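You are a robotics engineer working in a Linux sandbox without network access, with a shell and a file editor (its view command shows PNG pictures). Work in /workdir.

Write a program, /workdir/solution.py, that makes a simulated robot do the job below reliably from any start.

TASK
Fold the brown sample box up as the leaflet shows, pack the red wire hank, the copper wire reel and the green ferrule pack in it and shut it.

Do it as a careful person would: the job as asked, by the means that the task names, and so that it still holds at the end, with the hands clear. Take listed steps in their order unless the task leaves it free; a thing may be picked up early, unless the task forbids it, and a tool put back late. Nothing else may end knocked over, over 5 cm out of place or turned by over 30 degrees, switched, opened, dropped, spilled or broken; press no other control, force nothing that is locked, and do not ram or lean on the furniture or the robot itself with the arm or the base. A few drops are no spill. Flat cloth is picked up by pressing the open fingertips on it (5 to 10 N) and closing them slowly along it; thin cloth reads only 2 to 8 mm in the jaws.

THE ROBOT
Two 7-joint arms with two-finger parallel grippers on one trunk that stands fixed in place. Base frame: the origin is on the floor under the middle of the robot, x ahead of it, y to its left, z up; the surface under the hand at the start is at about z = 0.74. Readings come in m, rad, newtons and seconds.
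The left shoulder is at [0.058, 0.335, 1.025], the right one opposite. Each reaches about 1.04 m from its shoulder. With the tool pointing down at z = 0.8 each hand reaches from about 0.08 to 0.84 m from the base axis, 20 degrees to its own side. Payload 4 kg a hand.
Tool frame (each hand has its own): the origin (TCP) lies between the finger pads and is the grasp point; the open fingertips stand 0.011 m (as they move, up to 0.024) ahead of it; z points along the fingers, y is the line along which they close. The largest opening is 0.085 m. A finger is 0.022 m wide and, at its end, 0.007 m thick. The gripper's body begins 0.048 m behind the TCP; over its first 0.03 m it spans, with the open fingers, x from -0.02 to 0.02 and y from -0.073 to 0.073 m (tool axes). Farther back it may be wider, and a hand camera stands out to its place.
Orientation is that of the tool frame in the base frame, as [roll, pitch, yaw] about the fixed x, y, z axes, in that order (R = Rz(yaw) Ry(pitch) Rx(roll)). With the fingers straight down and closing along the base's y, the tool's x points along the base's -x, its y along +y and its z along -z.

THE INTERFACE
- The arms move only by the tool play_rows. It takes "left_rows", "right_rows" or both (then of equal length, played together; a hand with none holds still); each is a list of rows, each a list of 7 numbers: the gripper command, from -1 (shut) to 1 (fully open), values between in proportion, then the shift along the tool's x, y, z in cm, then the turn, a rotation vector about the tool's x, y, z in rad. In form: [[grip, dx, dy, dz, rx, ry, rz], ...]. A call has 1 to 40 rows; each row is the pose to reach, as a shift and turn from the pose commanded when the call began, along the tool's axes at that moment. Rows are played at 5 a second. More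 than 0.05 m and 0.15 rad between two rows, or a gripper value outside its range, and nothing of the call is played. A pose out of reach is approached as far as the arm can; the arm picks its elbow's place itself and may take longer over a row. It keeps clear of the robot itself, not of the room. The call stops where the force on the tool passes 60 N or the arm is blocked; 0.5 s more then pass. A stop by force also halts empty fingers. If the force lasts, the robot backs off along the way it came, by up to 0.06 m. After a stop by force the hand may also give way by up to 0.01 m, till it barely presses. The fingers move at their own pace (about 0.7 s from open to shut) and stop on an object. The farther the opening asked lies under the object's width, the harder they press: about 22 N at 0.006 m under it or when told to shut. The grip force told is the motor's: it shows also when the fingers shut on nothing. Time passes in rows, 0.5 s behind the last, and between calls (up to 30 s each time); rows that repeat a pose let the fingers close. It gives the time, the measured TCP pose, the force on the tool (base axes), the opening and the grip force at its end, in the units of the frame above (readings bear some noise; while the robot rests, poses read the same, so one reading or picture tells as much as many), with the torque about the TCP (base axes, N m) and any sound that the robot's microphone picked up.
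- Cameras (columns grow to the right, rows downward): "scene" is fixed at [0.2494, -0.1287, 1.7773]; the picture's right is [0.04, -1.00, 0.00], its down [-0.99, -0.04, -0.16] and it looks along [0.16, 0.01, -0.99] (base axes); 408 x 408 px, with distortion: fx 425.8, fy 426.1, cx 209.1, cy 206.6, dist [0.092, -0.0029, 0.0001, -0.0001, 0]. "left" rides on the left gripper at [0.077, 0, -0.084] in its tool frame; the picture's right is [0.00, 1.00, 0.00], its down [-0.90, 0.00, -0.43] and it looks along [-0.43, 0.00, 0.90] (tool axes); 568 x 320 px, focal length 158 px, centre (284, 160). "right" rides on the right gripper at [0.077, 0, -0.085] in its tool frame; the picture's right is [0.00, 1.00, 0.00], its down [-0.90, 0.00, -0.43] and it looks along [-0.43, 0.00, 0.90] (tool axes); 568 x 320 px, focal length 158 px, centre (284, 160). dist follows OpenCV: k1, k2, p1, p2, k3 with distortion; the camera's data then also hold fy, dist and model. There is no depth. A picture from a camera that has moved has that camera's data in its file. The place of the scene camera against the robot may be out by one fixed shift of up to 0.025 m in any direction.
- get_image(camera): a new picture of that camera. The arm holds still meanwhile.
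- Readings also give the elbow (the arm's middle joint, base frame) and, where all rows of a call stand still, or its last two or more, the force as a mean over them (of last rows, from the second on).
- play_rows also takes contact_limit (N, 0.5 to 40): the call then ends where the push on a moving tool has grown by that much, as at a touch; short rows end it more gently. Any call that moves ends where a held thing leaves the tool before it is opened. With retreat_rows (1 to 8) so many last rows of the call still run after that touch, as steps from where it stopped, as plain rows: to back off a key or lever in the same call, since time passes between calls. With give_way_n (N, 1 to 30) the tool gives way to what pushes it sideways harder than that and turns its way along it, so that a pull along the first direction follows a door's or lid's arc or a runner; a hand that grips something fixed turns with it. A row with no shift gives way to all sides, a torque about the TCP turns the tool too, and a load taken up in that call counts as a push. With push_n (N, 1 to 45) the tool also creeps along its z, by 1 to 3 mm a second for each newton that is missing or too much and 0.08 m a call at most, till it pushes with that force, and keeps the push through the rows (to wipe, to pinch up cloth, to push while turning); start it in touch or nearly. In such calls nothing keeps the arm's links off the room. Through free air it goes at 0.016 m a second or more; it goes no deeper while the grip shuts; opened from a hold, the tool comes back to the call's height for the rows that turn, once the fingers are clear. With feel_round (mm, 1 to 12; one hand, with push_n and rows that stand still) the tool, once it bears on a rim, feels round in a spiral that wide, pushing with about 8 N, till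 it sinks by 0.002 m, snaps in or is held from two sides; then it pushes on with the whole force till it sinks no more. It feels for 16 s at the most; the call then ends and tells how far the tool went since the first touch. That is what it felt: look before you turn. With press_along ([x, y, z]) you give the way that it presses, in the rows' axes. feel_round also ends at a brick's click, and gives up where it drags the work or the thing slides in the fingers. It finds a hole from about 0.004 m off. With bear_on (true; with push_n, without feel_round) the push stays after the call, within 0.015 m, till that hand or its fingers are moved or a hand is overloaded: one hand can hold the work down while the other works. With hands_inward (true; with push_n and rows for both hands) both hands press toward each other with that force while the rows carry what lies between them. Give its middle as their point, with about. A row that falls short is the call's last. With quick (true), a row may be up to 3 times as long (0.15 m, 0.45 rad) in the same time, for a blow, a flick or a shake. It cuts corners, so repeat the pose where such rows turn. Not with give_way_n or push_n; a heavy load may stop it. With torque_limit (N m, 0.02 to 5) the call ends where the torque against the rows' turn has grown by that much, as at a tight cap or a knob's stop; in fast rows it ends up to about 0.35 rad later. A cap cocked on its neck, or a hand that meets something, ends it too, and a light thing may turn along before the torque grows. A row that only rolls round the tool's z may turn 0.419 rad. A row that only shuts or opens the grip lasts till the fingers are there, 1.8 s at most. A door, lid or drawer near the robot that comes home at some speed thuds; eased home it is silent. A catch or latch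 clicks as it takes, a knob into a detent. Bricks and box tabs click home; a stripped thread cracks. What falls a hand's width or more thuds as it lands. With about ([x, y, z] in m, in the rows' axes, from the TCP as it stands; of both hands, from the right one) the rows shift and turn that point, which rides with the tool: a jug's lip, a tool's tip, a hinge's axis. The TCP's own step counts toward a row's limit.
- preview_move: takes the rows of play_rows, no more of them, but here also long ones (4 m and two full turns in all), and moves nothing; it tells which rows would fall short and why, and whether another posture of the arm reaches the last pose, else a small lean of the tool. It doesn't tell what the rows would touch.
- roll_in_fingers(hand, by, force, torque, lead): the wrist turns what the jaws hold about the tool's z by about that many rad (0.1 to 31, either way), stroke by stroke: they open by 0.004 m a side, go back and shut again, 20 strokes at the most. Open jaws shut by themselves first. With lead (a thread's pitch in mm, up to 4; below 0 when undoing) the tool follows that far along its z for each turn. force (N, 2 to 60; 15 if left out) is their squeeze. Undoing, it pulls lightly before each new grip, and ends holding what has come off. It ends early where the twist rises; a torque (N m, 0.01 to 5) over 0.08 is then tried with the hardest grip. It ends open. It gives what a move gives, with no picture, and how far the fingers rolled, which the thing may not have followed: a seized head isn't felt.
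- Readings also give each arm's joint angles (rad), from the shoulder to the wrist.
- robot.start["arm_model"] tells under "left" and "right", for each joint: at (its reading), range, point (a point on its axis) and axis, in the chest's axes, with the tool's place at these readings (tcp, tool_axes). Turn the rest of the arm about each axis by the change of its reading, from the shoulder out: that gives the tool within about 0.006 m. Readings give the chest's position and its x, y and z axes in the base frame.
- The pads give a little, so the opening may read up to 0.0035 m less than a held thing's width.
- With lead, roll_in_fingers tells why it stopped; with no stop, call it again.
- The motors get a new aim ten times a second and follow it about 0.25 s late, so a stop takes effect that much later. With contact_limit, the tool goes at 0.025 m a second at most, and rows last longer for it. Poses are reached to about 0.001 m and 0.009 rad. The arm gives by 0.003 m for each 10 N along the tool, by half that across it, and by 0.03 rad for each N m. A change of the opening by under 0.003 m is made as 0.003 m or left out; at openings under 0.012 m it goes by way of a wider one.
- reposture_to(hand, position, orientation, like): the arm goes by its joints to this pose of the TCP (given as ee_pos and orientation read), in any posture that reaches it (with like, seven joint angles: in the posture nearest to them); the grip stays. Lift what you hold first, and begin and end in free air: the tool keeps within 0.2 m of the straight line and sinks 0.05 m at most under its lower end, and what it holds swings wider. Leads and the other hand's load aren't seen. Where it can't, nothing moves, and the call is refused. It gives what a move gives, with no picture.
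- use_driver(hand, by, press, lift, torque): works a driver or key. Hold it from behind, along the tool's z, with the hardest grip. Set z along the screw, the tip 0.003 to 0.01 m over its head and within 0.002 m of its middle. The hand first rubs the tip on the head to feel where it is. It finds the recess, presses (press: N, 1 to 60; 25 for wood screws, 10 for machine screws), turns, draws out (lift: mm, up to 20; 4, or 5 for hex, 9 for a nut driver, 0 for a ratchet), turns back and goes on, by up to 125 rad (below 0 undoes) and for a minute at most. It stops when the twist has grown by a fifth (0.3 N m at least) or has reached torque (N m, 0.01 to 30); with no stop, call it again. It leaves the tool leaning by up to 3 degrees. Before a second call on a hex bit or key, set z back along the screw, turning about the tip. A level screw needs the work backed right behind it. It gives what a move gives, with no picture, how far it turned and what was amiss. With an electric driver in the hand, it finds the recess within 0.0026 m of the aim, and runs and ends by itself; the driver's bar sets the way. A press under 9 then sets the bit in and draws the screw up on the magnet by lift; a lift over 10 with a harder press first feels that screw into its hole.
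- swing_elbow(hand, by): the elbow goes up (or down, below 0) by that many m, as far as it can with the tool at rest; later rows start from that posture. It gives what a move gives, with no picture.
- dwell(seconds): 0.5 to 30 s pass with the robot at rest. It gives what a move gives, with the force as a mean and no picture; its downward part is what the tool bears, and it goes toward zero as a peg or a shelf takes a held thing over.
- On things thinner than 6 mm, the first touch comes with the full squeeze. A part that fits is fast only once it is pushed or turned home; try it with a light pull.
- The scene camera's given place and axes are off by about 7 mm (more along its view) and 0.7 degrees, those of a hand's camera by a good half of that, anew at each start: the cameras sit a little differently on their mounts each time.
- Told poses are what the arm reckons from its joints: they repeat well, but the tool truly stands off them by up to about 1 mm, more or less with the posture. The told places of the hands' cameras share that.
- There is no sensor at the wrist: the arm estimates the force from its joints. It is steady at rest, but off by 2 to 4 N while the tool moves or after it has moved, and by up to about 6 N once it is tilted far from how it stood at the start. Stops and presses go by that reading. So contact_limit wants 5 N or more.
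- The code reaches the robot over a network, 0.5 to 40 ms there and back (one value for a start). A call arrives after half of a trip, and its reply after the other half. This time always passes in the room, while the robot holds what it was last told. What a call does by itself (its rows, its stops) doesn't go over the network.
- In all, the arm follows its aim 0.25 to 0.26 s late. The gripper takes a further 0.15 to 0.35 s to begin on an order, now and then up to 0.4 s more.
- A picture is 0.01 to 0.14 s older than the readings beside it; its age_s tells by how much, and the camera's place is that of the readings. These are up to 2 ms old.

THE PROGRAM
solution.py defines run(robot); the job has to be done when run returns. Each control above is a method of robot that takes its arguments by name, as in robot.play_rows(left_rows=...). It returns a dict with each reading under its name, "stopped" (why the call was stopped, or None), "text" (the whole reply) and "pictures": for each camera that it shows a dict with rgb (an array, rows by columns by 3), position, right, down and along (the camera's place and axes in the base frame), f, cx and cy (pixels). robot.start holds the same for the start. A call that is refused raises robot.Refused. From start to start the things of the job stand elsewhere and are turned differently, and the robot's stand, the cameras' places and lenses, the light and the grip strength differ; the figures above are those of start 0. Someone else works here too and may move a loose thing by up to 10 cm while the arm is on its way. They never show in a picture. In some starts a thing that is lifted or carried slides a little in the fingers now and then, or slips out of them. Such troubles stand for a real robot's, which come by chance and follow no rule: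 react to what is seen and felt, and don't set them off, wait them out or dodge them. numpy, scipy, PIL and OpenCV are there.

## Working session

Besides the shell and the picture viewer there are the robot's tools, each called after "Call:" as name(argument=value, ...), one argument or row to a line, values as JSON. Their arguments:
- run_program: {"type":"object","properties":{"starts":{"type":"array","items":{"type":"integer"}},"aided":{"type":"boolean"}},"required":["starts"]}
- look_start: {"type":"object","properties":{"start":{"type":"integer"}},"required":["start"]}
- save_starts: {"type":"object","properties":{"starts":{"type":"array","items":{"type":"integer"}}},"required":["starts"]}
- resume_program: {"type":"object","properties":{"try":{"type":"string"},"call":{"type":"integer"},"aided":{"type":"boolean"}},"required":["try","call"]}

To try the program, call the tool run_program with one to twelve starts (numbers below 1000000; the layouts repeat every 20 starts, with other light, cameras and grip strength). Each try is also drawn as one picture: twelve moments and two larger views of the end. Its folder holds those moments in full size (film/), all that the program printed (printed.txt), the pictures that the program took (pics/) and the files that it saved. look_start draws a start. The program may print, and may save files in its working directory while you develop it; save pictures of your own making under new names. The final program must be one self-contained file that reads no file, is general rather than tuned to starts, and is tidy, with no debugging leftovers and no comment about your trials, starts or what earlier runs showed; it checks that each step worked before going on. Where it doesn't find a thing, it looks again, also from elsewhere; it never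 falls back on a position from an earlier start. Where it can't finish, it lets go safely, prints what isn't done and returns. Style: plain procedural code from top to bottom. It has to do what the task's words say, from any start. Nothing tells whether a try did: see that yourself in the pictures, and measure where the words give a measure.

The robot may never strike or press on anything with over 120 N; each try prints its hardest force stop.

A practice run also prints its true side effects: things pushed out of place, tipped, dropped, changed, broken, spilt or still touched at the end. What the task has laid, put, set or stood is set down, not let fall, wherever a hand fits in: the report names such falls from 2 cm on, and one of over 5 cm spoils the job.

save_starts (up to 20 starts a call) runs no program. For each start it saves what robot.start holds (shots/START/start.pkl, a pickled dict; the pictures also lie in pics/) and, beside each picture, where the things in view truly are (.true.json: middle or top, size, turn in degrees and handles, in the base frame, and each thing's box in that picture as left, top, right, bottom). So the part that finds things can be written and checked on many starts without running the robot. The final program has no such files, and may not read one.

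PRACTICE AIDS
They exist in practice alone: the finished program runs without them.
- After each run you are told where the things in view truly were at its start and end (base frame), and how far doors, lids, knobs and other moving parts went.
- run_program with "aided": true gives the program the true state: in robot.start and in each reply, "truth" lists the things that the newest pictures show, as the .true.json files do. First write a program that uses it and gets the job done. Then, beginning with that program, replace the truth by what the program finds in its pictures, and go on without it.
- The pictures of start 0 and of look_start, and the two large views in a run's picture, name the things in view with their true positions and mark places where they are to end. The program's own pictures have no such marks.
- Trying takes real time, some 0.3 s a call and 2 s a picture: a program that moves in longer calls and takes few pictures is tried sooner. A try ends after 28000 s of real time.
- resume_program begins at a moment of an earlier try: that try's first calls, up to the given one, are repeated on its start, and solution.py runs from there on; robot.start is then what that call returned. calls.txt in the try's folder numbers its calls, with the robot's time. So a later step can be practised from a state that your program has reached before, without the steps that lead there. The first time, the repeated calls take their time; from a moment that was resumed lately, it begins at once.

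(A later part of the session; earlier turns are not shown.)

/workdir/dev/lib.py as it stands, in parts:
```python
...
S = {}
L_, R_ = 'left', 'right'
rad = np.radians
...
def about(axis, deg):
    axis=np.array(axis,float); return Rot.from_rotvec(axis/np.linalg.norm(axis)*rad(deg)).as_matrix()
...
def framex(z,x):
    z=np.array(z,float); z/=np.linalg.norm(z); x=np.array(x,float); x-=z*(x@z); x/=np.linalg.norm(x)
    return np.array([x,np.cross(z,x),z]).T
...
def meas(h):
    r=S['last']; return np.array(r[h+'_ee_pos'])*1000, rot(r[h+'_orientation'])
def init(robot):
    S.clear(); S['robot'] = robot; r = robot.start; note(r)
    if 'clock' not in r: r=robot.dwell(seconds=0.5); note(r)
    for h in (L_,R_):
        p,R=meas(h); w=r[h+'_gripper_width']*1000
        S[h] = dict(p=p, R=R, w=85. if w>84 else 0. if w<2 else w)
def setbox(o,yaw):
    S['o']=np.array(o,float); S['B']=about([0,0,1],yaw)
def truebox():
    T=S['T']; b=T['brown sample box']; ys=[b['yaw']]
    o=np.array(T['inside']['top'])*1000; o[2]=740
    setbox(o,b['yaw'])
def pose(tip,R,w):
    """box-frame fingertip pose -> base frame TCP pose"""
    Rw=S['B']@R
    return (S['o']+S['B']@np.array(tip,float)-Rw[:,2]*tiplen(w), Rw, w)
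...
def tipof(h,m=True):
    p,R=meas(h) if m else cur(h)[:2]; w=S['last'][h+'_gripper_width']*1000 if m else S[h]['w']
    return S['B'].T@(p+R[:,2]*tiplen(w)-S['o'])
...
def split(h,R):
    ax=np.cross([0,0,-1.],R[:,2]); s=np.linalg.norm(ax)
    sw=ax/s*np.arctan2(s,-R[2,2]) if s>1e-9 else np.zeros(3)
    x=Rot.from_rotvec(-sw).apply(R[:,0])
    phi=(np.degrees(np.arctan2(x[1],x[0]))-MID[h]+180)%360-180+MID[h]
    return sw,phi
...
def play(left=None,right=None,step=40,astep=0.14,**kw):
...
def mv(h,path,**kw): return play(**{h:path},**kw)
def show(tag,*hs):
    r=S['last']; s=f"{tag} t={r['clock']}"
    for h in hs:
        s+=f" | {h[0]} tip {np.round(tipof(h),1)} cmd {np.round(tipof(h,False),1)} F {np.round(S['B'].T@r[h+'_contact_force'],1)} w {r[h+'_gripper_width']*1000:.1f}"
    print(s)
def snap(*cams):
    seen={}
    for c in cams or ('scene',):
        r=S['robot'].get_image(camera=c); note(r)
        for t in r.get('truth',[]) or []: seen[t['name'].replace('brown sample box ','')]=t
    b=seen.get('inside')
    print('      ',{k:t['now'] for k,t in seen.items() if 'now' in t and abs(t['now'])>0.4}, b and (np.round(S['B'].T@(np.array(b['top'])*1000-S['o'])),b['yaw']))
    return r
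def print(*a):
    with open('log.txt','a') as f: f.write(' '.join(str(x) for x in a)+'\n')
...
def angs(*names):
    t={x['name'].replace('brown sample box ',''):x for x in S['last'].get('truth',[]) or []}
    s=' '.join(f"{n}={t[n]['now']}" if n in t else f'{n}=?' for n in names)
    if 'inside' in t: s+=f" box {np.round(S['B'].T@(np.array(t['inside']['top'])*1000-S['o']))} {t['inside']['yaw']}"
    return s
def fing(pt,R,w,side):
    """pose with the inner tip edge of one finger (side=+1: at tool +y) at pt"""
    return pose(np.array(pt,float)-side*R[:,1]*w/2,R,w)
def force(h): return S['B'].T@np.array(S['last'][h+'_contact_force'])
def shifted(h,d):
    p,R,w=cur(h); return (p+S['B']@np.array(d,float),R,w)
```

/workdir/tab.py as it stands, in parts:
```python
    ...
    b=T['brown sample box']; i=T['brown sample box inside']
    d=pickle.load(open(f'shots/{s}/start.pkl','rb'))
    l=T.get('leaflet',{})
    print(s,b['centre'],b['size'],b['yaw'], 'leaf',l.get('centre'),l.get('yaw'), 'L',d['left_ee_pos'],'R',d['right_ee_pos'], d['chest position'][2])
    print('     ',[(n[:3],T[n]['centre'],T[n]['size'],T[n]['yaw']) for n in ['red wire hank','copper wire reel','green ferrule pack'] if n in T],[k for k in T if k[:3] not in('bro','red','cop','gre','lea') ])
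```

```bash
cd /workdir; ./lg
```

```text
/workdir/runs/011_start10
   TEXT ['left hand out of reach, approached as far as the arm can: row 19 (row 19: joint 4, 6 at its end (1 is at the shoulder); short by 0.009 m and 0.087 rad']
   TEXT ['left hand out of reach, approached as far as the arm can: row 2 (row 2: joint 4, 6 at its end (1 is at the shoulder); short by 0.034 m and 0.122 rad)']
above t=7.9 | l tip [-40.1 -49.5 132.5] cmd [-40.1 -49.5 132.8] F [ 1.5 -0.6  0.6] w 9.6 | r tip [ 87.1   5.5 114.7] cmd [ 87.1   5.5 114.6] F [-0.3  0.4  0.2] w 85.2
       {} (array([0., 0., 3.]), 171.0)
   TEXT ["stopped in row 7 (right hand): the force on the tool changed by as much as was asked; the commanded pose now lies on the row's line, as far along as t"]
touch t=12.8 | r tip [99.3  0.3  1.9] cmd [99.3  0.3  1.8] F [-0.3  1.3  3. ] w 85.2
z -1.8092284290555103 3 11
   TEXT ['left hand out of reach, approached as far as the arm can: row 1 (row 1: joint 4 at its end (1 is at the shoulder); short by 0.012 m and 0.035 rad)']
h t=17.7 | l tip [-41.  -43.1 110.5] cmd [-41.  -43.1 110.5] F [ 0.8 -1.5  1.3] w 0.0
h  box [0. 0. 3.] 171.0 t=18.6 | l tip [-40.8 -43.3 103.6] cmd [-41.4 -43.6 103.7] F [ 0.8  0.  -0.4] w 0.0
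h  box [0. 0. 3.] 171.0 t=19.6 | l tip [-41.3 -43.3  89.2] cmd [-41.8 -43.3  88.7] F [ 2.2 -1.6 -0.4] w 0.0
h  box [0. 0. 3.] 171.0 t=20.5 | l tip [-39.5 -44.3  69.1] cmd [-39.6 -43.9  68.9] F [ 1.1 -0.4 -0.6] w 0.0
h  box [0. 0. 3.] 171.0 t=21.4 | l tip [-37.8 -43.9  49.1] cmd [-38.1 -43.8  49. ] F [ 1.1 -1.   0.5] w 0.0
push  box [0. 0. 3.] 171.0 t=22.2 | r tip [93.  -0.5  1.5] cmd [92.6  0.   0.4] F [5.1 0.2 5.1] w 85.2 | l tip [-37.8 -43.7  49.3] cmd [-38.1 -43.8  49. ] F [ 1.3 -0.9  0.5] w 0.0
push  box [-3.  1.  3.] 171.0 t=22.9 | r tip [89.2 -0.3  1.9] cmd [88.4  0.   0.4] F [3.1 0.3 3.8] w 85.2 | l tip [-34.  -43.2  49.6] cmd [-34.4 -43.8  49. ] F [ 1.3 -1.2 -1.1] w 0.0
push  box [-6.  1.  3.] 170.0 t=23.6 | r tip [86.1 -0.3  1.8] cmd [84.7  0.   0.4] F [4.3 0.7 5.4] w 85.6 | l tip [-30.1 -43.1  49.4] cmd [-30.8 -43.8  49. ] F [ 0.7 -0.5 -0.3] w 0.0
push  box [-11.   2.   3.] 170.0 t=24.4 | r tip [80.3  0.3  1.6] cmd [81.1  0.   0.4] F [2.5 1.5 3.8] w 85.2 | l tip [-26.8 -43.6  49.5] cmd [-27.1 -43.8  49. ] F [-1.4 -1.1 -1.2] w 0.0
a10 right side=-0.0 box [-12.   2.   3.] 170.0 t=25.5 | r tip [80.5 -0.4  9.4] cmd [80.4 -0.   9.7] F [-0.6  0.8 -1.9] w 85.2
a20 right side=-0.0 box [-12.   2.   3.] 170.0 t=26.6 | r tip [77.9  0.  17.1] cmd [78.5 -0.  17.3] F [ 0.9 -0.3 -1. ] w 85.2
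a30 right side=-0.0 box [-12.   2.   3.] 170.0 t=27.8 | r tip [75.3 -0.4 24.7] cmd [75.4 -0.  24.4] F [ 2.2 -0.3 -1.9] w 85.2
a40 right side=-0.0 box [-12.   2.   3.] 170.0 t=28.9 | r tip [71.2 -0.1 31.1] cmd [71.2 -0.  30.8] F [-0.2 -0.  -1.1] w 85.2
a50 right side=-0.0 box [-12.   2.   3.] 170.0 t=30.0 | r tip [65.9  0.4 36.8] cmd [66.1  0.  36.4] F [0.9 0.3 0.4] w 85.2
a60 right side=-0.0 box [-12.   2.   3.] 170.0 t=31.1 | r tip [59.5 -0.1 40.3] cmd [60.1 -0.  40.9] F [ 0.7  1.3 -0.4] w 85.2
a50 right side=-0.0 box [-12.   2.   3.] 170.0 t=32.3 | r tip [65.5 -0.1 36.5] cmd [66.1  0.  36.4] F [-1.  -1.4 -0.4] w 85.2
a40 right side=-0.0 box [-12.   2.   3.] 170.0 t=33.4 | r tip [70.9 -0.2 30.9] cmd [71.2 -0.  30.8] F [-0.2  0.5 -0.3] w 85.2
a30 right side=-0.0 box [-12.   2.   3.] 170.0 t=34.5 | r tip [75.4  0.1 23.7] cmd [75.4 -0.  24.4] F [-1.4  0.7  1.9] w 85.2
a20 right side=-0.0 box [-12.   2.   3.] 170.0 t=35.7 | r tip [78.4  0.1 16.7] cmd [78.5 -0.  17.3] F [-0.7  0.1  0.3] w 85.2
a10 right side=-0.0 box [-12.   2.   3.] 170.0 t=36.8 | r tip [79.9  0.5  9.8] cmd [80.4 -0.   9.7] F [-0.3  0.2 -0.6] w 85.2
a0 right side=-0.0 box [-12.   2.   3.] 170.0 t=37.9 | r tip [80.9 -0.4  2. ] cmd [81.1  0.   1.9] F [ 0.6 -1.1  0.2] w 85.2
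       {} (array([-12.,   2.,   3.]), 170.0)
       {} (array([-12.,   2.,   3.]), 170.0)
```

```bash
cd /workdir; cat > dev/e1.py <<'E'
def run(robot):
    init(robot); truebox()
    def P(th,d,off=(0,0,0),gap=0):
        t=rad(th); A=np.array([81.5-d,0,3]); Bp=np.array([81.5+(53+gap)*np.cos(t)+1.5*np.sin(t),0,1.5+53*np.sin(t)-1.5*np.cos(t)])
        y=Bp-A; D=np.linalg.norm(y); y/=D; w=min(85,D-6.5)
        z=np.array([y[2],0,-y[0]]); R=framex(z,[0,-1,0])
        return pose(Bp-y*w/2+off,R,w)
    d0=35.5
    mv(R_,P(0,d0,(0,0,120),3)); mv(R_,P(0,d0,(0,0,6),3)); show('above',R_); f0=force(R_)
    snap('right')
    r=mv(R_,P(0,d0,(0,0,-5),3),step=2,contact_limit=6); show('touch',R_)
    off=np.array([0,0,0.])
    for want in ([0,0,12],[0,0,24],[0,0,28]):
        off-=0.4*(np.array(want)-(force(R_)-f0))
        mv(R_,[P(0,d0,off,3)]*2); show(f'h {off.round(1)} '+angs(),R_)
    mv(R_,[P(0,d0-2,off,0)]*3); show('sq '+angs(),R_); print(S['last']['right_grasp_force'])
    a0=0
    D=lambda b: d0-4-b*0.25
    for a in (0.1,10,20,30,40,50,60):
        mv(R_,[P(b,D(b),off*(1-b/150)) for b in np.linspace(a0,a,5)[1:]]); show(f'a{a} '+angs('right side')+f" g {S['last']['right_grasp_force']} wc {S[R_]['w']:.1f}",R_); a0=a
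    snap('right','scene')
    for a in (50,40,30,20,10,0):
        mv(R_,[P(b,D(60),off*(1-b/150)*0.6) for b in np.linspace(a0,a,5)[1:]]); show(f'a{a} '+angs('right side')+f" g {S['last']['right_grasp_force']} wc {S[R_]['w']:.1f}",R_); a0=a
    mv(R_,[P(0,d0,off*.5,3)]*3); mv(R_,P(0,d0,(0,0,40),3),step=10); snap('right')
E
cat dev/lib.py dev/e1.py > solution.py
```

```text
(no output)
```

Call:
run_program(
  starts=[10],
  aided=true,
)

```text
start 10: the program ran to its end; ended at 34 s after 26 calls; force stops 0; side effects: none; picture: runs/012_start10/film.png
truly, at the start (base frame, m): brown sample box middle [0.491, -0.127, 0.741], turned 171.0 degrees; red wire hank middle [0.448, 0.239, 0.749], turned -142.0 degrees; brown sample box inside top [0.491, -0.129, 0.743], turned 171.0 degrees; copper wire reel middle [0.295, 0.158, 0.75], turned 99.0 degrees; green ferrule pack middle [0.304, 0.043, 0.75], turned -4.0 degrees; brown sample box inner wall middle [0.519, 0.043, 0.741], turned to -0.0 degrees (shut 90.0, open 0.0); brown sample box wall top middle [0.514, 0.014, 0.741], turned to -0.0 degrees (shut 90.0, open 0.0); brown sample box back wall middle [0.473, -0.239, 0.741], turned to -0.0 degrees (shut 90.0, open 0.0); brown sample box front wall middle [0.509, -0.015, 0.741], turned to -0.0 degrees (shut 90.0, open 0.0); brown sample box left back ear middle [0.58, -0.255, 0.741], turned to 0.0 degrees (shut 90.0, open 0.0); brown sample box left side middle [0.598, -0.144, 0.741], turned to -0.0 degrees (shut 90.0, open 0.0); brown sample box right front ear middle [0.402, 0.001, 0.741], turned to -0.0 degrees (shut 90.0, open 0.0); leaflet middle [0.759, -0.175, 0.873], turned -89.0 degrees; brown sample box right back ear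 middle [0.367, -0.221, 0.741], turned to 0.0 degrees (shut 90.0, open 0.0); brown sample box right side middle [0.384, -0.11, 0.741], turned to -0.0 degrees (shut 90.0, open 0.0); brown sample box left front ear middle [0.616, -0.033, 0.741], turned to -0.0 degrees (shut 90.0, open 0.0)
truly, at the end (base frame, m): brown sample box middle [0.481, -0.125, 0.741], turned 172.0 degrees; red wire hank middle [0.448, 0.239, 0.749], turned -142.0 degrees; brown sample box inside top [0.481, -0.127, 0.743], turned 172.0 degrees; copper wire reel middle [0.295, 0.158, 0.75], turned 99.0 degrees; green ferrule pack middle [0.304, 0.043, 0.75], turned -4.0 degrees; brown sample box right side middle [0.374, -0.111, 0.744], turned to 6.0 degrees (shut 90.0, open 0.0); brown sample box right back ear middle [0.359, -0.223, 0.744], turned to 0.2 degrees (shut 90.0, open 0.0); brown sample box right front ear middle [0.389, 0.001, 0.744], turned to 0.1 degrees (shut 90.0, open 0.0); brown sample box back wall middle [0.466, -0.238, 0.741], turned to 0.0 degrees (shut 90.0, open 0.0); brown sample box front wall middle [0.496, -0.013, 0.742], turned to 0.0 degrees (shut 90.0, open 0.0); brown sample box wall top middle [0.5, 0.017, 0.742], turned to -0.0 degrees (shut 90.0, open 0.0); brown sample box left side middle [0.588, -0.14, 0.742], turned to 0.0 degrees (shut 90.0, open 0.0); brown sample box inner wall middle [0.504, 0.046, 0.742], turned to -0.0 degrees (shut 90.0, open 0.0); brown sample box left back ear middle [0.573, -0.251, 0.742], turned to 0.0 degrees (shut 90.0, open 0.0); brown sample box left front ear middle [0.603, -0.028, 0.742], turned to 0.0 degrees (shut 90.0, open 0.0); brown sample box right lid wing middle [0.354, -0.335, 0.742], turned to 0.1 degrees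 (shut 90.0, open 0.0)
truly, parts that move: brown sample box inner wall turns from 90 (shut) to 0 (open) degrees: -0 at the start, -0 to -0 on the way, -0 at the end; brown sample box wall top turns from 90 (shut) to 0 (open) degrees: -0 at the start, -0 to -0 on the way, -0 at the end; brown sample box back wall turns from 90 (shut) to 0 (open) degrees: -0 at the start, -0 to 0.1 on the way, 0 at the end; brown sample box front wall turns from 90 (shut) to 0 (open) degrees: -0 at the start, -0 to -0 on the way, 0 at the end; brown sample box left back ear turns from 90 (shut) to 0 (open) degrees: 0 at the start, 0 to 0 on the way, 0 at the end; brown sample box left side turns from 90 (shut) to 0 (open) degrees: -0 at the start, -0 to -0 on the way, 0 at the end; brown sample box right front ear turns from 90 (shut) to 0 (open) degrees: -0 at the start, -0 to 0.1 on the way, 0.1 at the end; brown sample box right back ear turns from 90 (shut) to 0 (open) degrees: 0 at the start, 0 to 0.2 on the way, 0.2 at the end
```

```bash
cd /workdir; ./lg
```

```text
/workdir/runs/012_start10
above t=4.3 | r tip [94.9 -0.1  6.7] cmd [95.   0.   7.4] F [-0.   0.1  0.7] w 85.2
       {} (array([0., 0., 3.]), 171.0)
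   TEXT ["stopped in row 6 (right hand): the force on the tool changed by as much as was asked; the commanded pose now lies on the row's line, as far along as t"]
touch t=6.1 | r tip [95.   0.1  1.4] cmd [95.   0.1  1.3] F [0.6 1.9 1.1] w 85.2
h [ 0.2  0.7 -4.6]  box [0. 0. 3.] 171.0 t=7.0 | r tip [94.9 -0.   1.3] cmd [95.3  0.7 -3.2] F [ 2.4  1.5 11.8] w 85.6
h [ 1.2  1.3 -9.8]  box [0. 0. 3.] 171.0 t=8.0 | r tip [95.  -0.1  1.1] cmd [96.2  1.3 -8.4] F [ 2.8  2.5 23. ] w 85.6
h [  2.4   2.2 -12.1]  box [1. 0. 3.] 171.0 t=8.9 | r tip [95.5 -0.   0.7] cmd [ 97.4   2.2 -10.7] F [ 1.5  2.3 26.6] w 85.6
sq  box [1. 0. 3.] 171.0 t=10.0 | r tip [95.4 -0.   0.7] cmd [ 96.9   2.2 -10.7] F [ 2.1  0.6 22.2] w 85.2
12.5
a0.1 right side=0.0 box [2. 0. 3.] 171.0 g 12.3 wc 78.0 t=11.9 | r tip [96.   0.1  0.8] cmd [ 97.9   2.2 -10.6] F [ 1.   3.1 22.2] w 82.8
a10 right side=7.0 box [2. 0. 3.] 171.0 g 13.1 wc 75.2 t=13.2 | r tip [95.3 -0.2  4.4] cmd [98.7  2.1 -4.9] F [ 2.1  0.4 14.2] w 80.8
a20 right side=16.4 box [2. 0. 3.] 171.0 g 11.0 wc 71.8 t=15.2 | r tip [96.5 -0.1  8.5] cmd [98.6  1.9  0.8] F [ 2.1  0.4 13.4] w 76.0
a30 right side=26.9 box [2. 0. 3.] 171.0 g 11.5 wc 68.0 t=16.6 | r tip [95.8 -0.2 13.7] cmd [97.8  1.8  6.2] F [ 4.2  0.7 13.2] w 72.5
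a40 right side=8.0 box [8. 1. 3.] 171.0 g 1.3 wc 64.0 t=17.9 | r tip [93.7  1.5 13.2] cmd [96.2  1.6 11.3] F [ 0.  -2.   4.2] w 67.2
a50 right side=8.0 box [10.  1.  3.] 172.0 g 0.1 wc 59.8 t=19.2 | r tip [92.4  2.  16.9] cmd [93.8  1.5 15.9] F [3.5 0.9 4.1] w 61.9
a60 right side=8.0 box [10.  1.  3.] 172.0 g 0.2 wc 55.7 t=20.6 | r tip [89.   1.6 20.9] cmd [90.9  1.3 19.9] F [ 1.9 -0.2  3.1] w 58.0
       {'right side': 8.0} (array([10.,  1.,  3.]), 172.0)
a50 right side=8.0 box [9. 0. 3.] 171.0 g 0.1 wc 57.8 t=22.7 | r tip [93.4  1.5 19.7] cmd [94.4  0.9 19.2] F [2.6 1.  1.9] w 58.3
a40 right side=8.0 box [10.  1.  3.] 172.0 g 0.5 wc 59.5 t=24.0 | r tip [97.3  1.1 15.1] cmd [97.9  1.  14.9] F [-0.2 -0.4  2.3] w 58.8
a30 right side=8.0 box [11.  1.  3.] 172.0 g 0.7 wc 61.0 t=25.9 | r tip [100.1   1.5  11.2] cmd [100.7   1.1  10.2] F [-0.4  1.1  2.6] w 62.8
a20 right side=8.0 box [11. -0.  3.] 172.0 g 0.8 wc 62.0 t=27.2 | r tip [101.9   1.1   6.4] cmd [102.8   1.2   5. ] F [-0.4  0.   3.8] w 63.1
a10 right side=2.1 box [12. -0.  3.] 172.0 g 0.9 wc 62.7 t=29.6 | r tip [103.2   1.5   1.9] cmd [104.    1.3  -0.4] F [-0.6  0.1  5.4] w 64.3
a0 right side=-0.1 box [11. -0.  3.] 172.0 g 7.8 wc 63.1 t=30.9 | r tip [107.3   1.1   1.1] cmd [104.4   1.3  -5.9] F [ 6.3  1.2 16. ] w 67.6
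       {'right side': 6.0} (array([10., -0.,  3.]), 172.0)
```

```bash
cd /workdir; cat > pv <<'E'
#!/usr/bin/env python3
import sys,glob,cv2,numpy as np,os
a=sys.argv[1:]
d=sorted(glob.glob('/workdir/runs/*'))[-1]
if a and a[0].startswith('r='): d=glob.glob('/workdir/runs/'+a.pop(0)[2:]+'*')[0]
sc=1.0
if a and a[0].startswith('s='): sc=float(a.pop(0)[2:])
fs=sorted(f for f in glob.glob(d+'/pics/*.png') if not os.path.basename(f).startswith('000'))
if a:
    sel=[]
    for x in a:
        if ':' in x: i,j=x.split(':'); sel+=fs[int(i) if i else None:int(j) if j else None]
        else: sel.append(fs[int(x)])
    fs=sel
ims=[]
for f in fs:
    im=cv2.imread(f); s=320/im.shape[0]*sc; im=cv2.resize(im,None,fx=s,fy=s,interpolation=cv2.INTER_CUBIC)
    cv2.putText(im,os.path.basename(f)[:-4],(3,14),0,0.5,(0,255,255),1); ims.append(im)
W=1720; rows=[[]]
for im in ims:
    if rows[-1] and sum(i.shape[1] for i in rows[-1])+im.shape[1]>W: rows.append([])
    rows[-1].append(im)
rows=[np.hstack([i[:int(320*sc)] for i in r]) for r in rows]; w=max(r.shape[1] for r in rows)
cv2.imwrite('/workdir/v.png',np.vstack([np.pad(r,((0,0),(0,w-r.shape[1]),(0,0))) for r in rows])); print(d,[os.path.basename(f) for f in fs])
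E
chmod +x pv; ./pv s=1.3 1 2
```

```text
/workdir/runs/012_start10 ['019_right.png', '020_scene.png']
```

View /workdir/v.png

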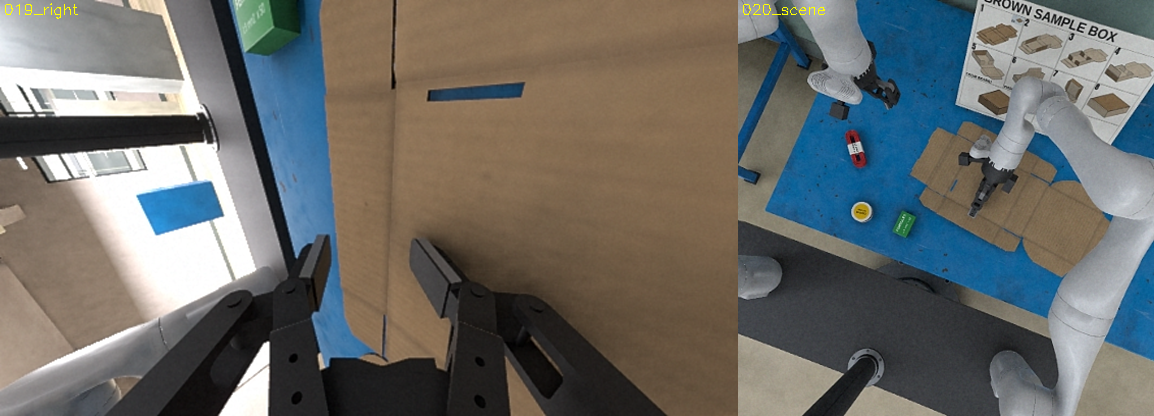

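```bash
cd /workdir; cat > top.py <<'E'
import pickle, numpy as np, cv2
def project(c,P):
    d=P-c['position']; z=d@c['along']; x=d@c['right']/z; y=d@c['down']/z
    if 'dist' in c:
        k1,k2,p1,p2,k3=c['dist']; r=x*x+y*y; g=1+r*(k1+r*(k2+r*k3))
        x,y=x*g+2*p1*x*y+p2*(r+2*x*x), y*g+p1*(r+2*y*y)+2*p2*x*y
    return np.where(z>0.01,c['cx']+c['f']*x,-9), c['cy']+c.get('fy',c['f'])*y
ims=[]
X,Y=np.meshgrid(np.arange(1.0,0.05,-0.004),np.arange(0.65,-0.75,-0.004),indexing='ij')
P=np.dstack([X,Y,X*0+0.74])
for s in range(20):
    d=pickle.load(open(f'shots/{s}/start.pkl','rb')); out=np.zeros(X.shape+(3,),np.uint8)
    for n in ('left','scene'):
        c=d['pictures'][n]; u,v=project(c,P)
        im=cv2.remap(c['rgb'],u.astype('f4'),v.astype('f4'),cv2.INTER_LINEAR); ok=(u>0)&(v>0)&(u<c['rgb'].shape[1]-1)&(v<c['rgb'].shape[0]-1)
        out[ok]=im[ok]
    out=out[...,::-1].copy()
    px=lambda x,y:(int((0.65-y)/0.004),int((1.0-x)/0.004))
    cv2.rectangle(out,px(0.42+0.135,-0.05+0.2),px(0.42-0.135,-0.05-0.346),(0,255,255),1)
    for x in (0.2,0.6): cv2.line(out,px(x,0.65),px(x,-0.75),(255,255,255),1)
    cv2.line(out,px(0.05,0.4),px(1,0.4),(255,255,255),1)
    cv2.putText(out,str(s),(3,15),0,0.6,(0,0,255),2); ims.append(out)
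cv2.imwrite('v.png',np.vstack([np.hstack(ims[r*5:r*5+5]) for r in range(4)]))
E
python3 top.py
```

```text
(no output)
```

View /workdir/v.png

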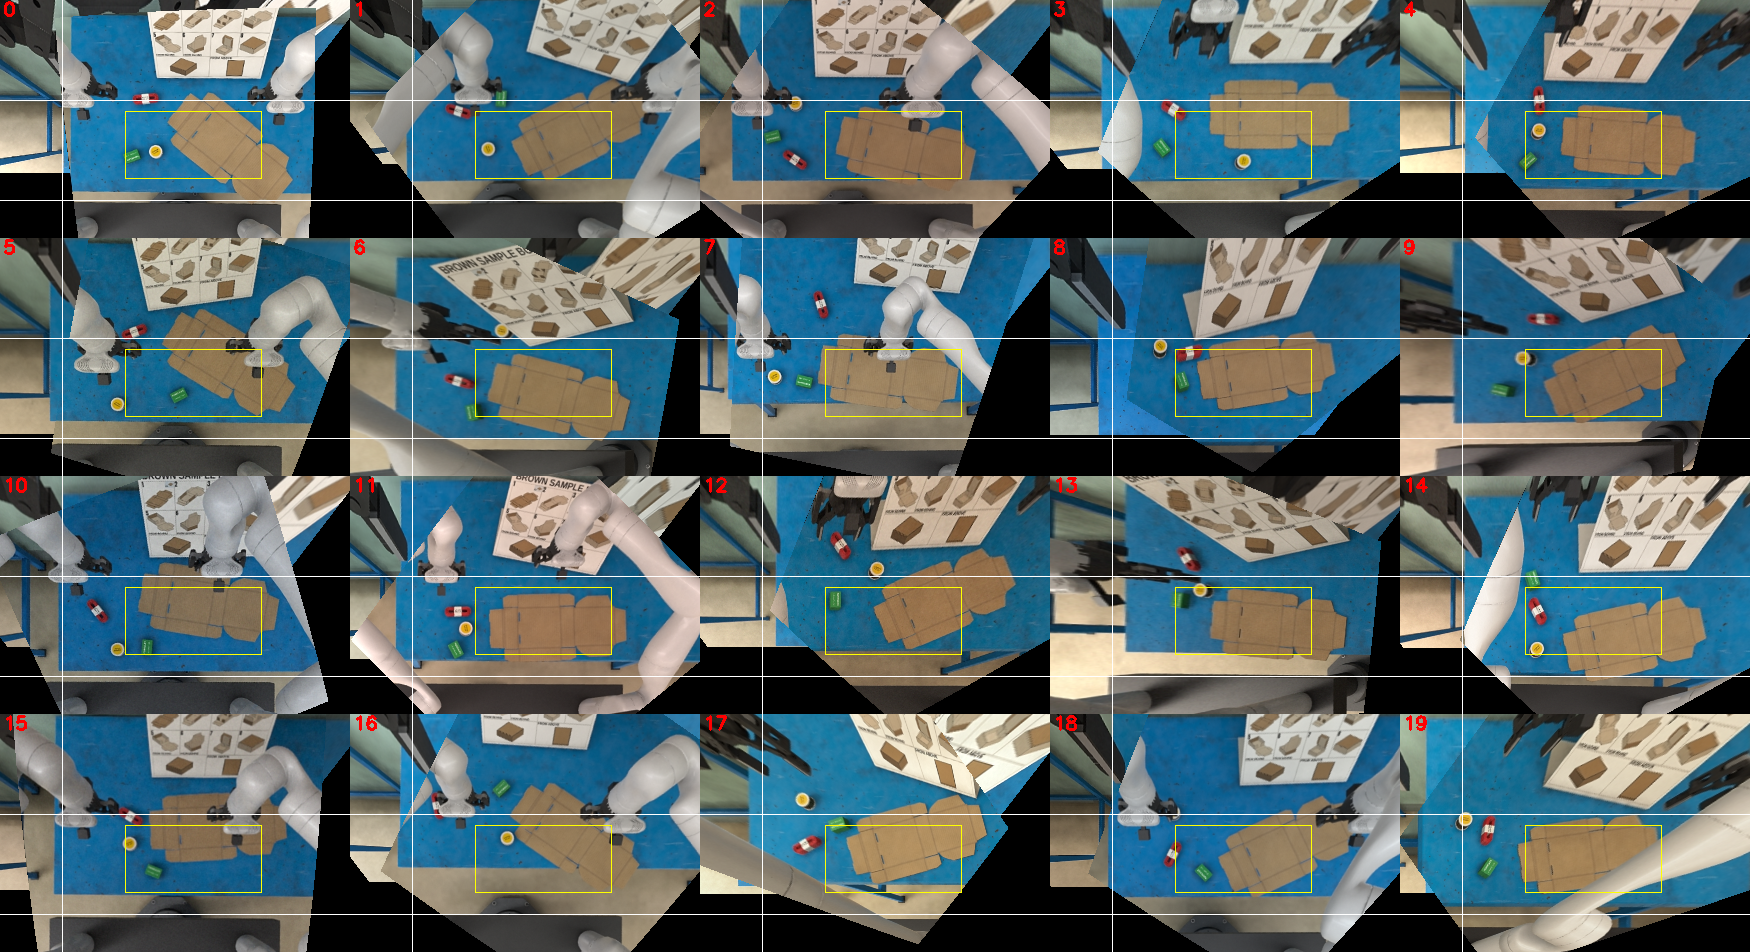

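```bash
cd /workdir; cat > geo.py <<'E'
import json, numpy as np, cv2
from top import project
E
sed -i 's/^ims=\[\]$/if __name__!="__main__": raise SystemExit\nims=[]/' top.py
cat > geo.py <<'E'
import json, numpy as np, cv2
np.set_printoptions(precision=1,suppress=True)
TT=[]
for s in range(20):
    T={}
    for c in ['scene','left','right']:
        for t in json.load(open(f'shots/{s}/pics/000_{c}.true.json'))['things']: T[t['name'].replace('brown sample box ','')]=t
    P={'inside':np.array(T['inside']['top'][:2])*1000,'box':np.array(T['brown sample box']['centre'][:2])*1000}
    for k,t in T.items():
        if 'pivot' in t: P[k+'.p']=np.array(t['pivot'][:2])*1000; P[k+'.c']=np.array(t['centre'][:2])*1000
    TT.append((P,np.radians(T['inside']['yaw'])))
poses=[(P['inside'],a) for P,a in TT]
R=lambda a:np.array([[np.cos(a),-np.sin(a)],[np.sin(a),np.cos(a)]])
for it in range(5):
    M={}
    for (P,_),(o,a) in zip(TT,poses):
        for k,p in P.items(): M.setdefault(k,[]).append((p-o)@R(a))
    M={k:np.mean(v,0) for k,v in M.items()}
    a=np.arctan2(M['lid.c'][0]-M['front wall.c'][0],M['lid.c'][1]-M['front wall.c'][1]); o=M['inside'].copy()
    M={k:R(a)@(v-o) for k,v in M.items()}
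    poses=[]
    for P,_ in TT:
        A=np.array([M[k] for k in P]);B=np.array(list(P.values())); a0,b0=A.mean(0),B.mean(0); H=(A-a0).T@(B-b0)
        a=np.arctan2(H[0,1]-H[1,0],H[0,0]+H[1,1]); poses.append((b0-R(a)@a0,a))
for k in sorted(M): print(k,M[k])
print(poses[0],np.degrees(poses[0][1]))
o,a=poses[0]
U,V=np.meshgrid(np.arange(-150,150,0.333),np.arange(-215,360,0.333),indexing='ij')
W=np.dstack([(np.dstack([U,V])@R(a).T+o)/1000,U*0+0.743])
out=[]
for n in ('016','018','020'):
    c={k:np.array(v) for k,v in json.load(open(f'runs/002_start0/pics/{n}_right.json')).items()}
    d=W-c['position']; z=d@c['along']; im=cv2.imread(f'runs/002_start0/pics/{n}_right.png')
    out.append(cv2.remap(im,(c['cx']+c['f']*(d@c['right'])/z).astype('f4'),(c['cy']+c['f']*(d@c['down'])/z).astype('f4'),cv2.INTER_CUBIC))
im=np.where((V<0)[...,None],out[0],np.where((V<150)[...,None],out[1],out[2]))[450:].copy()
for v in range(-200,360,10):
    x=int((v+215)/0.333); cv2.line(im,(x,0),(x,12 if v%50 else 450),(0,255,255),1)
    if v%50==0: cv2.putText(im,str(v),(x+2,25),0,0.45,(0,0,0),1)
for u in range(0,150,10):
    y=int(u/0.333); cv2.line(im,(0,y),(12 if u%50 else 1800,y),(0,255,255),1)
cv2.imwrite('v.png',im)
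E
python3 geo.py
```

```text
back wall.c [  0.1 111.5]
back wall.p [ 0.1 84.9]
box [-0.1 -1.7]
front wall.c [  -0.1 -115. ]
front wall.p [ -0.1 -88.2]
inner wall.c [  -0.1 -174.4]
inner wall.p [   0.  -148.1]
inside [0. 0.]
left back ear.c [-108.   110.9]
left back ear.p [-108.8   81.6]
left front ear.c [-108.2 -114.2]
left front ear.p [-109.   -84.9]
left lid wing.c [-97.6 223.1]
left lid wing.p [-77.1 219.7]
left side.c [-108.3   -1.7]
left side.p [-81.5  -1.7]
lid flap.c [ -0.1 322.8]
lid flap.p [  0.2 301.1]
lid.c [ -0.1 219.5]
lid.p [  0.2 137.8]
right back ear.c [107.9 110.7]
right back ear.p [108.7  81.5]
right front ear.c [ 107.9 -114.3]
right front ear.p [108.5 -84.9]
right lid wing.c [ 97.6 223.2]
right lid wing.p [ 76.8 219.7]
right side.c [108.2  -1.8]
right side.p [81.5 -1.9]
wall top.c [  -0.1 -144.7]
wall top.p [  -0.1 -141.4]
(array([ 431.1, -198.5]), np.float64(2.478206523777921)) 141.99077457426196
```

View /workdir/v.png

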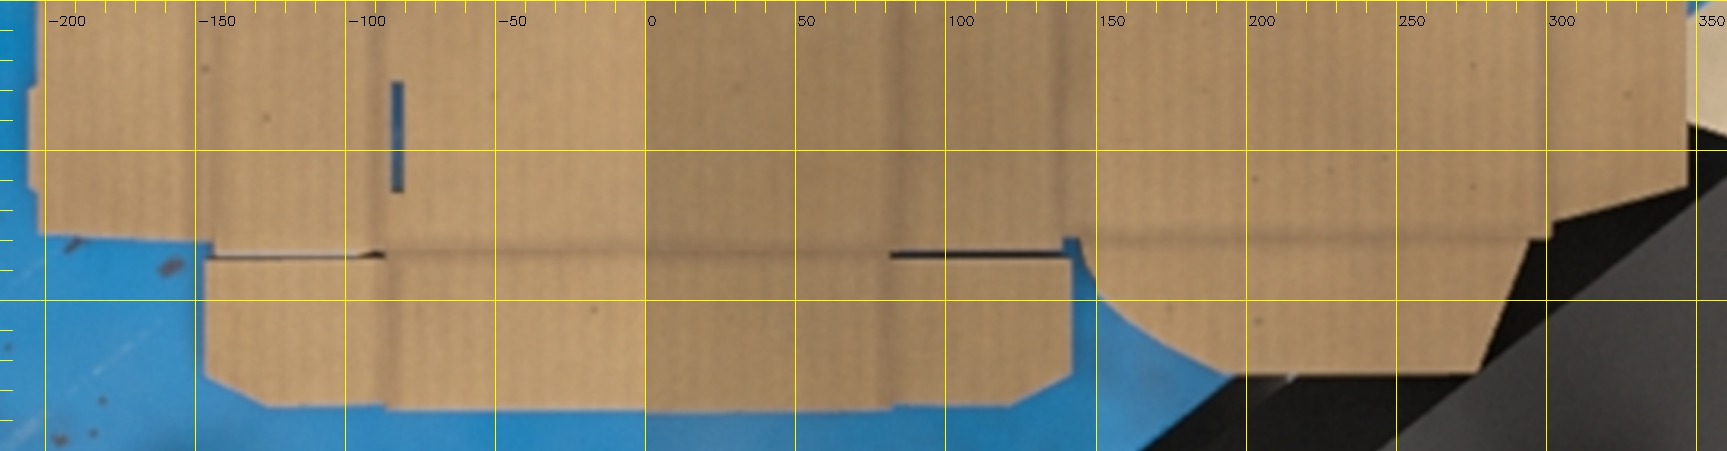

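```bash
cd /workdir; cat >> dev/lib.py <<'E'
DOWN=np.array([0,0,-1.])
PIV={'back wall':(0,84.9),'front wall':(0,-88.2),'left side':(-81.5,-1.7),'right side':(81.5,-1.7)}
def truenow():
    return {x['name'].replace('brown sample box ',''):x for x in S['last'].get('truth',[]) or []}
def truebox():
    T=truenow(); A=[];B=[]
    if 'inside' in T: A.append((0,0)); B.append(T['inside']['top'][:2])
    if 'brown sample box' in T: A.append((0,-1.7)); B.append(T['brown sample box']['centre'][:2])
    for k,p in PIV.items():
        if k in T: A.append(p); B.append(T[k]['pivot'][:2])
    A=np.array(A,float);B=np.array(B)*1000; a0,b0=A.mean(0),B.mean(0); H=(A-a0).T@(B-b0)
    a=np.degrees(np.arctan2(H[0,1]-H[1,0],H[0,0]+H[1,1]))
    if len(A)<4: a=T['inside']['yaw']
    o=b0-about([0,0,1],a)[:2,:2]@a0
    setbox([*o,740],a); print('box',o.round(1),round(a,2),len(A))
def tool(lean_to,lean,cam):
    """tool whose top leans by lean degrees toward the horizontal direction lean_to, camera toward cam"""
    d=np.array([*lean_to,0.]); d/=np.linalg.norm(d)
    return about(np.cross([0,0,1.],d),lean)@framex(DOWN,[*cam,0])
def press(h,at,R,want,top=3):
    mv(h,pose([*at,top+12],R,0)); f0=force(h)
    low=abs(R[2,0])*11+abs(R[2,1])*6.5
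    mv(h,pose([*at,top+low-1],R,0),step=6)
    want=np.array(want,float)
    for k in (0.45,0.8,1,1):
        mv(h,[shifted(h,-0.5*(want*k-(force(h)-f0)))]*2)
    S[h]['f0']=f0; show('pressed '+angs(),h)
def lift(h,dz=80):
    t=tipof(h); R=S['B'].T@meas(h)[1]
    mv(h,[pose(t+[0,0,3],R,S[h]['w']),pose(t+[0,0,dz],R,S[h]['w'])])
E
cat > dev/e2.py <<'E'
def drag(h,to,yaw):
    R=tool((1,0),0,(0,-1)); y0=np.degrees(np.arctan2(S['B'][1,0],S['B'][0,0]))%360; o0=S['o'].copy()
    mv(h,pose([0,20,120],R,85)); mv(h,pose([0,20,6],R,85)); mv(h,pose([0,20,-2],R,85),step=4); show('drag',h)
    path=[]
    n=int(max(np.linalg.norm(o0[:2]-to)/10,abs(yaw-y0)/3))+1
    for t in np.linspace(0,1,n+1)[1:]:
        setbox(o0+(np.array([*to,740])-o0)*t,y0+(yaw-y0)*t); path.append(pose([0,20,-2],R,85))
    mv(h,path); show('dragged '+angs(),h); lift(h,150)
def side(s):
    nm='right side' if s>0 else 'left side'
    Rh=tool((0,-1),30,(0,-1)); V=25; W=60
    Rr=tool((s,0),4,(0,1)); sd=np.sign(Rr[0,1])*s
    F=lambda u,z: fing([s*u,V,z],Rr,W,sd)
    play(pose([0,-35,90],Rh,0),F(142,90)); mv(R_,F(142,8)); 
    r=mv(R_,F(142,-5),step=2,contact_limit=6); show('touch',R_)
    z=(tipof(R_)+sd*Rr[:,1]*W/2)[2]-1.5; print('z',z)
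    press(L_,(0,-35),Rh,(0,0,33)); truebox()
    push=10
    mv(R_,F(135,z))
    play(left=[shifted(L_,[s*k,0,0]) for k in (2,4,5)],right=[F(134.7-push*k/3,z) for k in (1,2,3)]); show('push '+angs(),R_,L_)
    a0=0
    def arc(a0,a,r): return [F(81.5+r*np.cos(rad(b)),z*max(0,1-b/20)+2*min(1,b/10)+r*np.sin(rad(b))) for b in np.linspace(a0,a,4)[1:]]
    for a in (10,20,30,40,50,60,50,40,30,20):
        mv(R_,arc(a0,a,53.2-push),step=20); show(f'a{a} '+angs(nm),R_); a0=a
    mv(R_,F(142,20),step=5); show('out '+angs(nm),R_,L_)
    mv(R_,F(142,3),step=8)
    def arc2(b,r):
        t=rad(b); e=np.array([81.5+r*np.cos(t)+1.5*np.sin(t),1.5+r*np.sin(t)-1.5*np.cos(t)])
        if b<86: return F(e[0],e[1]-14)
        return F(83+38*np.cos(t),1.5+38*np.sin(t))
    a0=30
    for a in (45,60,75,90,105,115,100,85):
        mv(R_,[arc2(b,51) for b in np.linspace(a0,a,4)[1:]]); show(f'a{a} '+angs(nm),R_); a0=a
    mv(R_,F(110,38),step=10); mv(R_,F(110,110)); show('up '+angs(nm),R_,L_)
    lift(L_); snap('right'); 
def run(robot):
    init(robot); truebox()
    drag(R_,np.array([420,-100]),180); snap('right'); truebox()
    side(1); truebox(); side(-1); snap('scene')
E
cat dev/lib.py dev/e2.py > solution.py
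```

```text
(no output)
```

Call:
run_program(
  starts=[2],
  aided=true,
)

```text
start 2: the program ran to its end; ended at 95 s after 78 calls; force stops 0; side effects: none; picture: runs/013_start2/film.png
truly, at the start (base frame, m): brown sample box middle [0.397, -0.123, 0.741], turned 167.0 degrees; red wire hank middle [0.341, 0.248, 0.749], turned -125.0 degrees; brown sample box inside top [0.396, -0.125, 0.743], turned 167.0 degrees; copper wire reel middle [0.562, 0.245, 0.75], turned -82.0 degrees; green ferrule pack middle [0.432, 0.335, 0.75], turned 104.0 degrees; brown sample box left side middle [0.502, -0.147, 0.741], turned to -0.0 degrees (shut 90.0, open 0.0); brown sample box front wall middle [0.422, -0.013, 0.741], turned to -0.0 degrees (shut 90.0, open 0.0); brown sample box left front ear middle [0.527, -0.038, 0.741], turned to -0.0 degrees (shut 90.0, open 0.0); brown sample box wall top middle [0.428, 0.016, 0.741], turned to -0.0 degrees (shut 90.0, open 0.0); brown sample box inner wall middle [0.435, 0.045, 0.741], turned to -0.0 degrees (shut 90.0, open 0.0); brown sample box right side middle [0.291, -0.099, 0.741], turned to -0.0 degrees (shut 90.0, open 0.0); brown sample box back wall middle [0.371, -0.234, 0.741], turned to -0.0 degrees (shut 90.0, open 0.0); brown sample box right front ear middle [0.316, 0.011, 0.741], turned to -0.0 degrees (shut 90.0, open 0.0); brown sample box left back ear middle [0.477, -0.257, 0.741], turned to 0.0 degrees (shut 90.0, open 0.0); brown sample box right back ear middle [0.266, -0.209, 0.741], turned to 0.0 degrees (shut 90.0, open 0.0); leaflet middle [0.767, -0.045, 0.873], turned -90.0 degrees
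truly, at the end (base frame, m): brown sample box middle [0.413, -0.107, 0.741], turned 170.0 degrees; red wire hank middle [0.341, 0.248, 0.749], turned -125.0 degrees; brown sample box inside top [0.413, -0.109, 0.743], turned 170.0 degrees; copper wire reel middle [0.562, 0.245, 0.75], turned -82.0 degrees; green ferrule pack middle [0.432, 0.335, 0.75], turned 104.0 degrees; brown sample box left side middle [0.509, -0.124, 0.763], turned to 54.1 degrees (shut 90.0, open 0.0); brown sample box front wall middle [0.433, 0.005, 0.742], turned to 0.0 degrees (shut 90.0, open 0.0); brown sample box right side middle [0.318, -0.09, 0.763], turned to 53.9 degrees (shut 90.0, open 0.0); brown sample box left back ear middle [0.489, -0.235, 0.763], turned to 0.2 degrees (shut 90.0, open 0.0); brown sample box wall top middle [0.439, 0.034, 0.742], turned to -0.0 degrees (shut 90.0, open 0.0); brown sample box left front ear middle [0.529, -0.013, 0.763], turned to 0.0 degrees (shut 90.0, open 0.0); brown sample box right front ear middle [0.338, 0.021, 0.763], turned to 0.0 degrees (shut 90.0, open 0.0); brown sample box inner wall middle [0.444, 0.063, 0.742], turned to -0.0 degrees (shut 90.0, open 0.0); brown sample box back wall middle [0.393, -0.218, 0.742], turned to 0.0 degrees (shut 90.0, open 0.0); brown sample box right back ear middle [0.298, -0.201, 0.763], turned to 0.1 degrees (shut 90.0, open 0.0); brown sample box left lid wing middle [0.47, -0.345, 0.742], turned to 0.1 degrees (shut 90.0, open 0.0)
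truly, parts that move: brown sample box left side turns from 90 (shut) to 0 (open) degrees: -0 at the start, -0 to 108.6 on the way, 54.1 at the end; brown sample box front wall turns from 90 (shut) to 0 (open) degrees: -0 at the start, -0 to 0.1 on the way, 0 at the end; brown sample box left front ear turns from 90 (shut) to 0 (open) degrees: -0 at the start, -0 to -0 on the way, 0 at the end; brown sample box wall top turns from 90 (shut) to 0 (open) degrees: -0 at the start, -0 to -0 on the way, -0 at the end; brown sample box inner wall turns from 90 (shut) to 0 (open) degrees: -0 at the start, -0 to -0 on the way, -0 at the end; brown sample box right side turns from 90 (shut) to 0 (open) degrees: -0 at the start, -0 to 109.2 on the way, 53.9 at the end; brown sample box back wall turns from 90 (shut) to 0 (open) degrees: -0 at the start, -0 to 0.1 on the way, 0 at the end; brown sample box right front ear turns from 90 (shut) to 0 (open) degrees: -0 at the start, -0 to -0 on the way, 0 at the end
```

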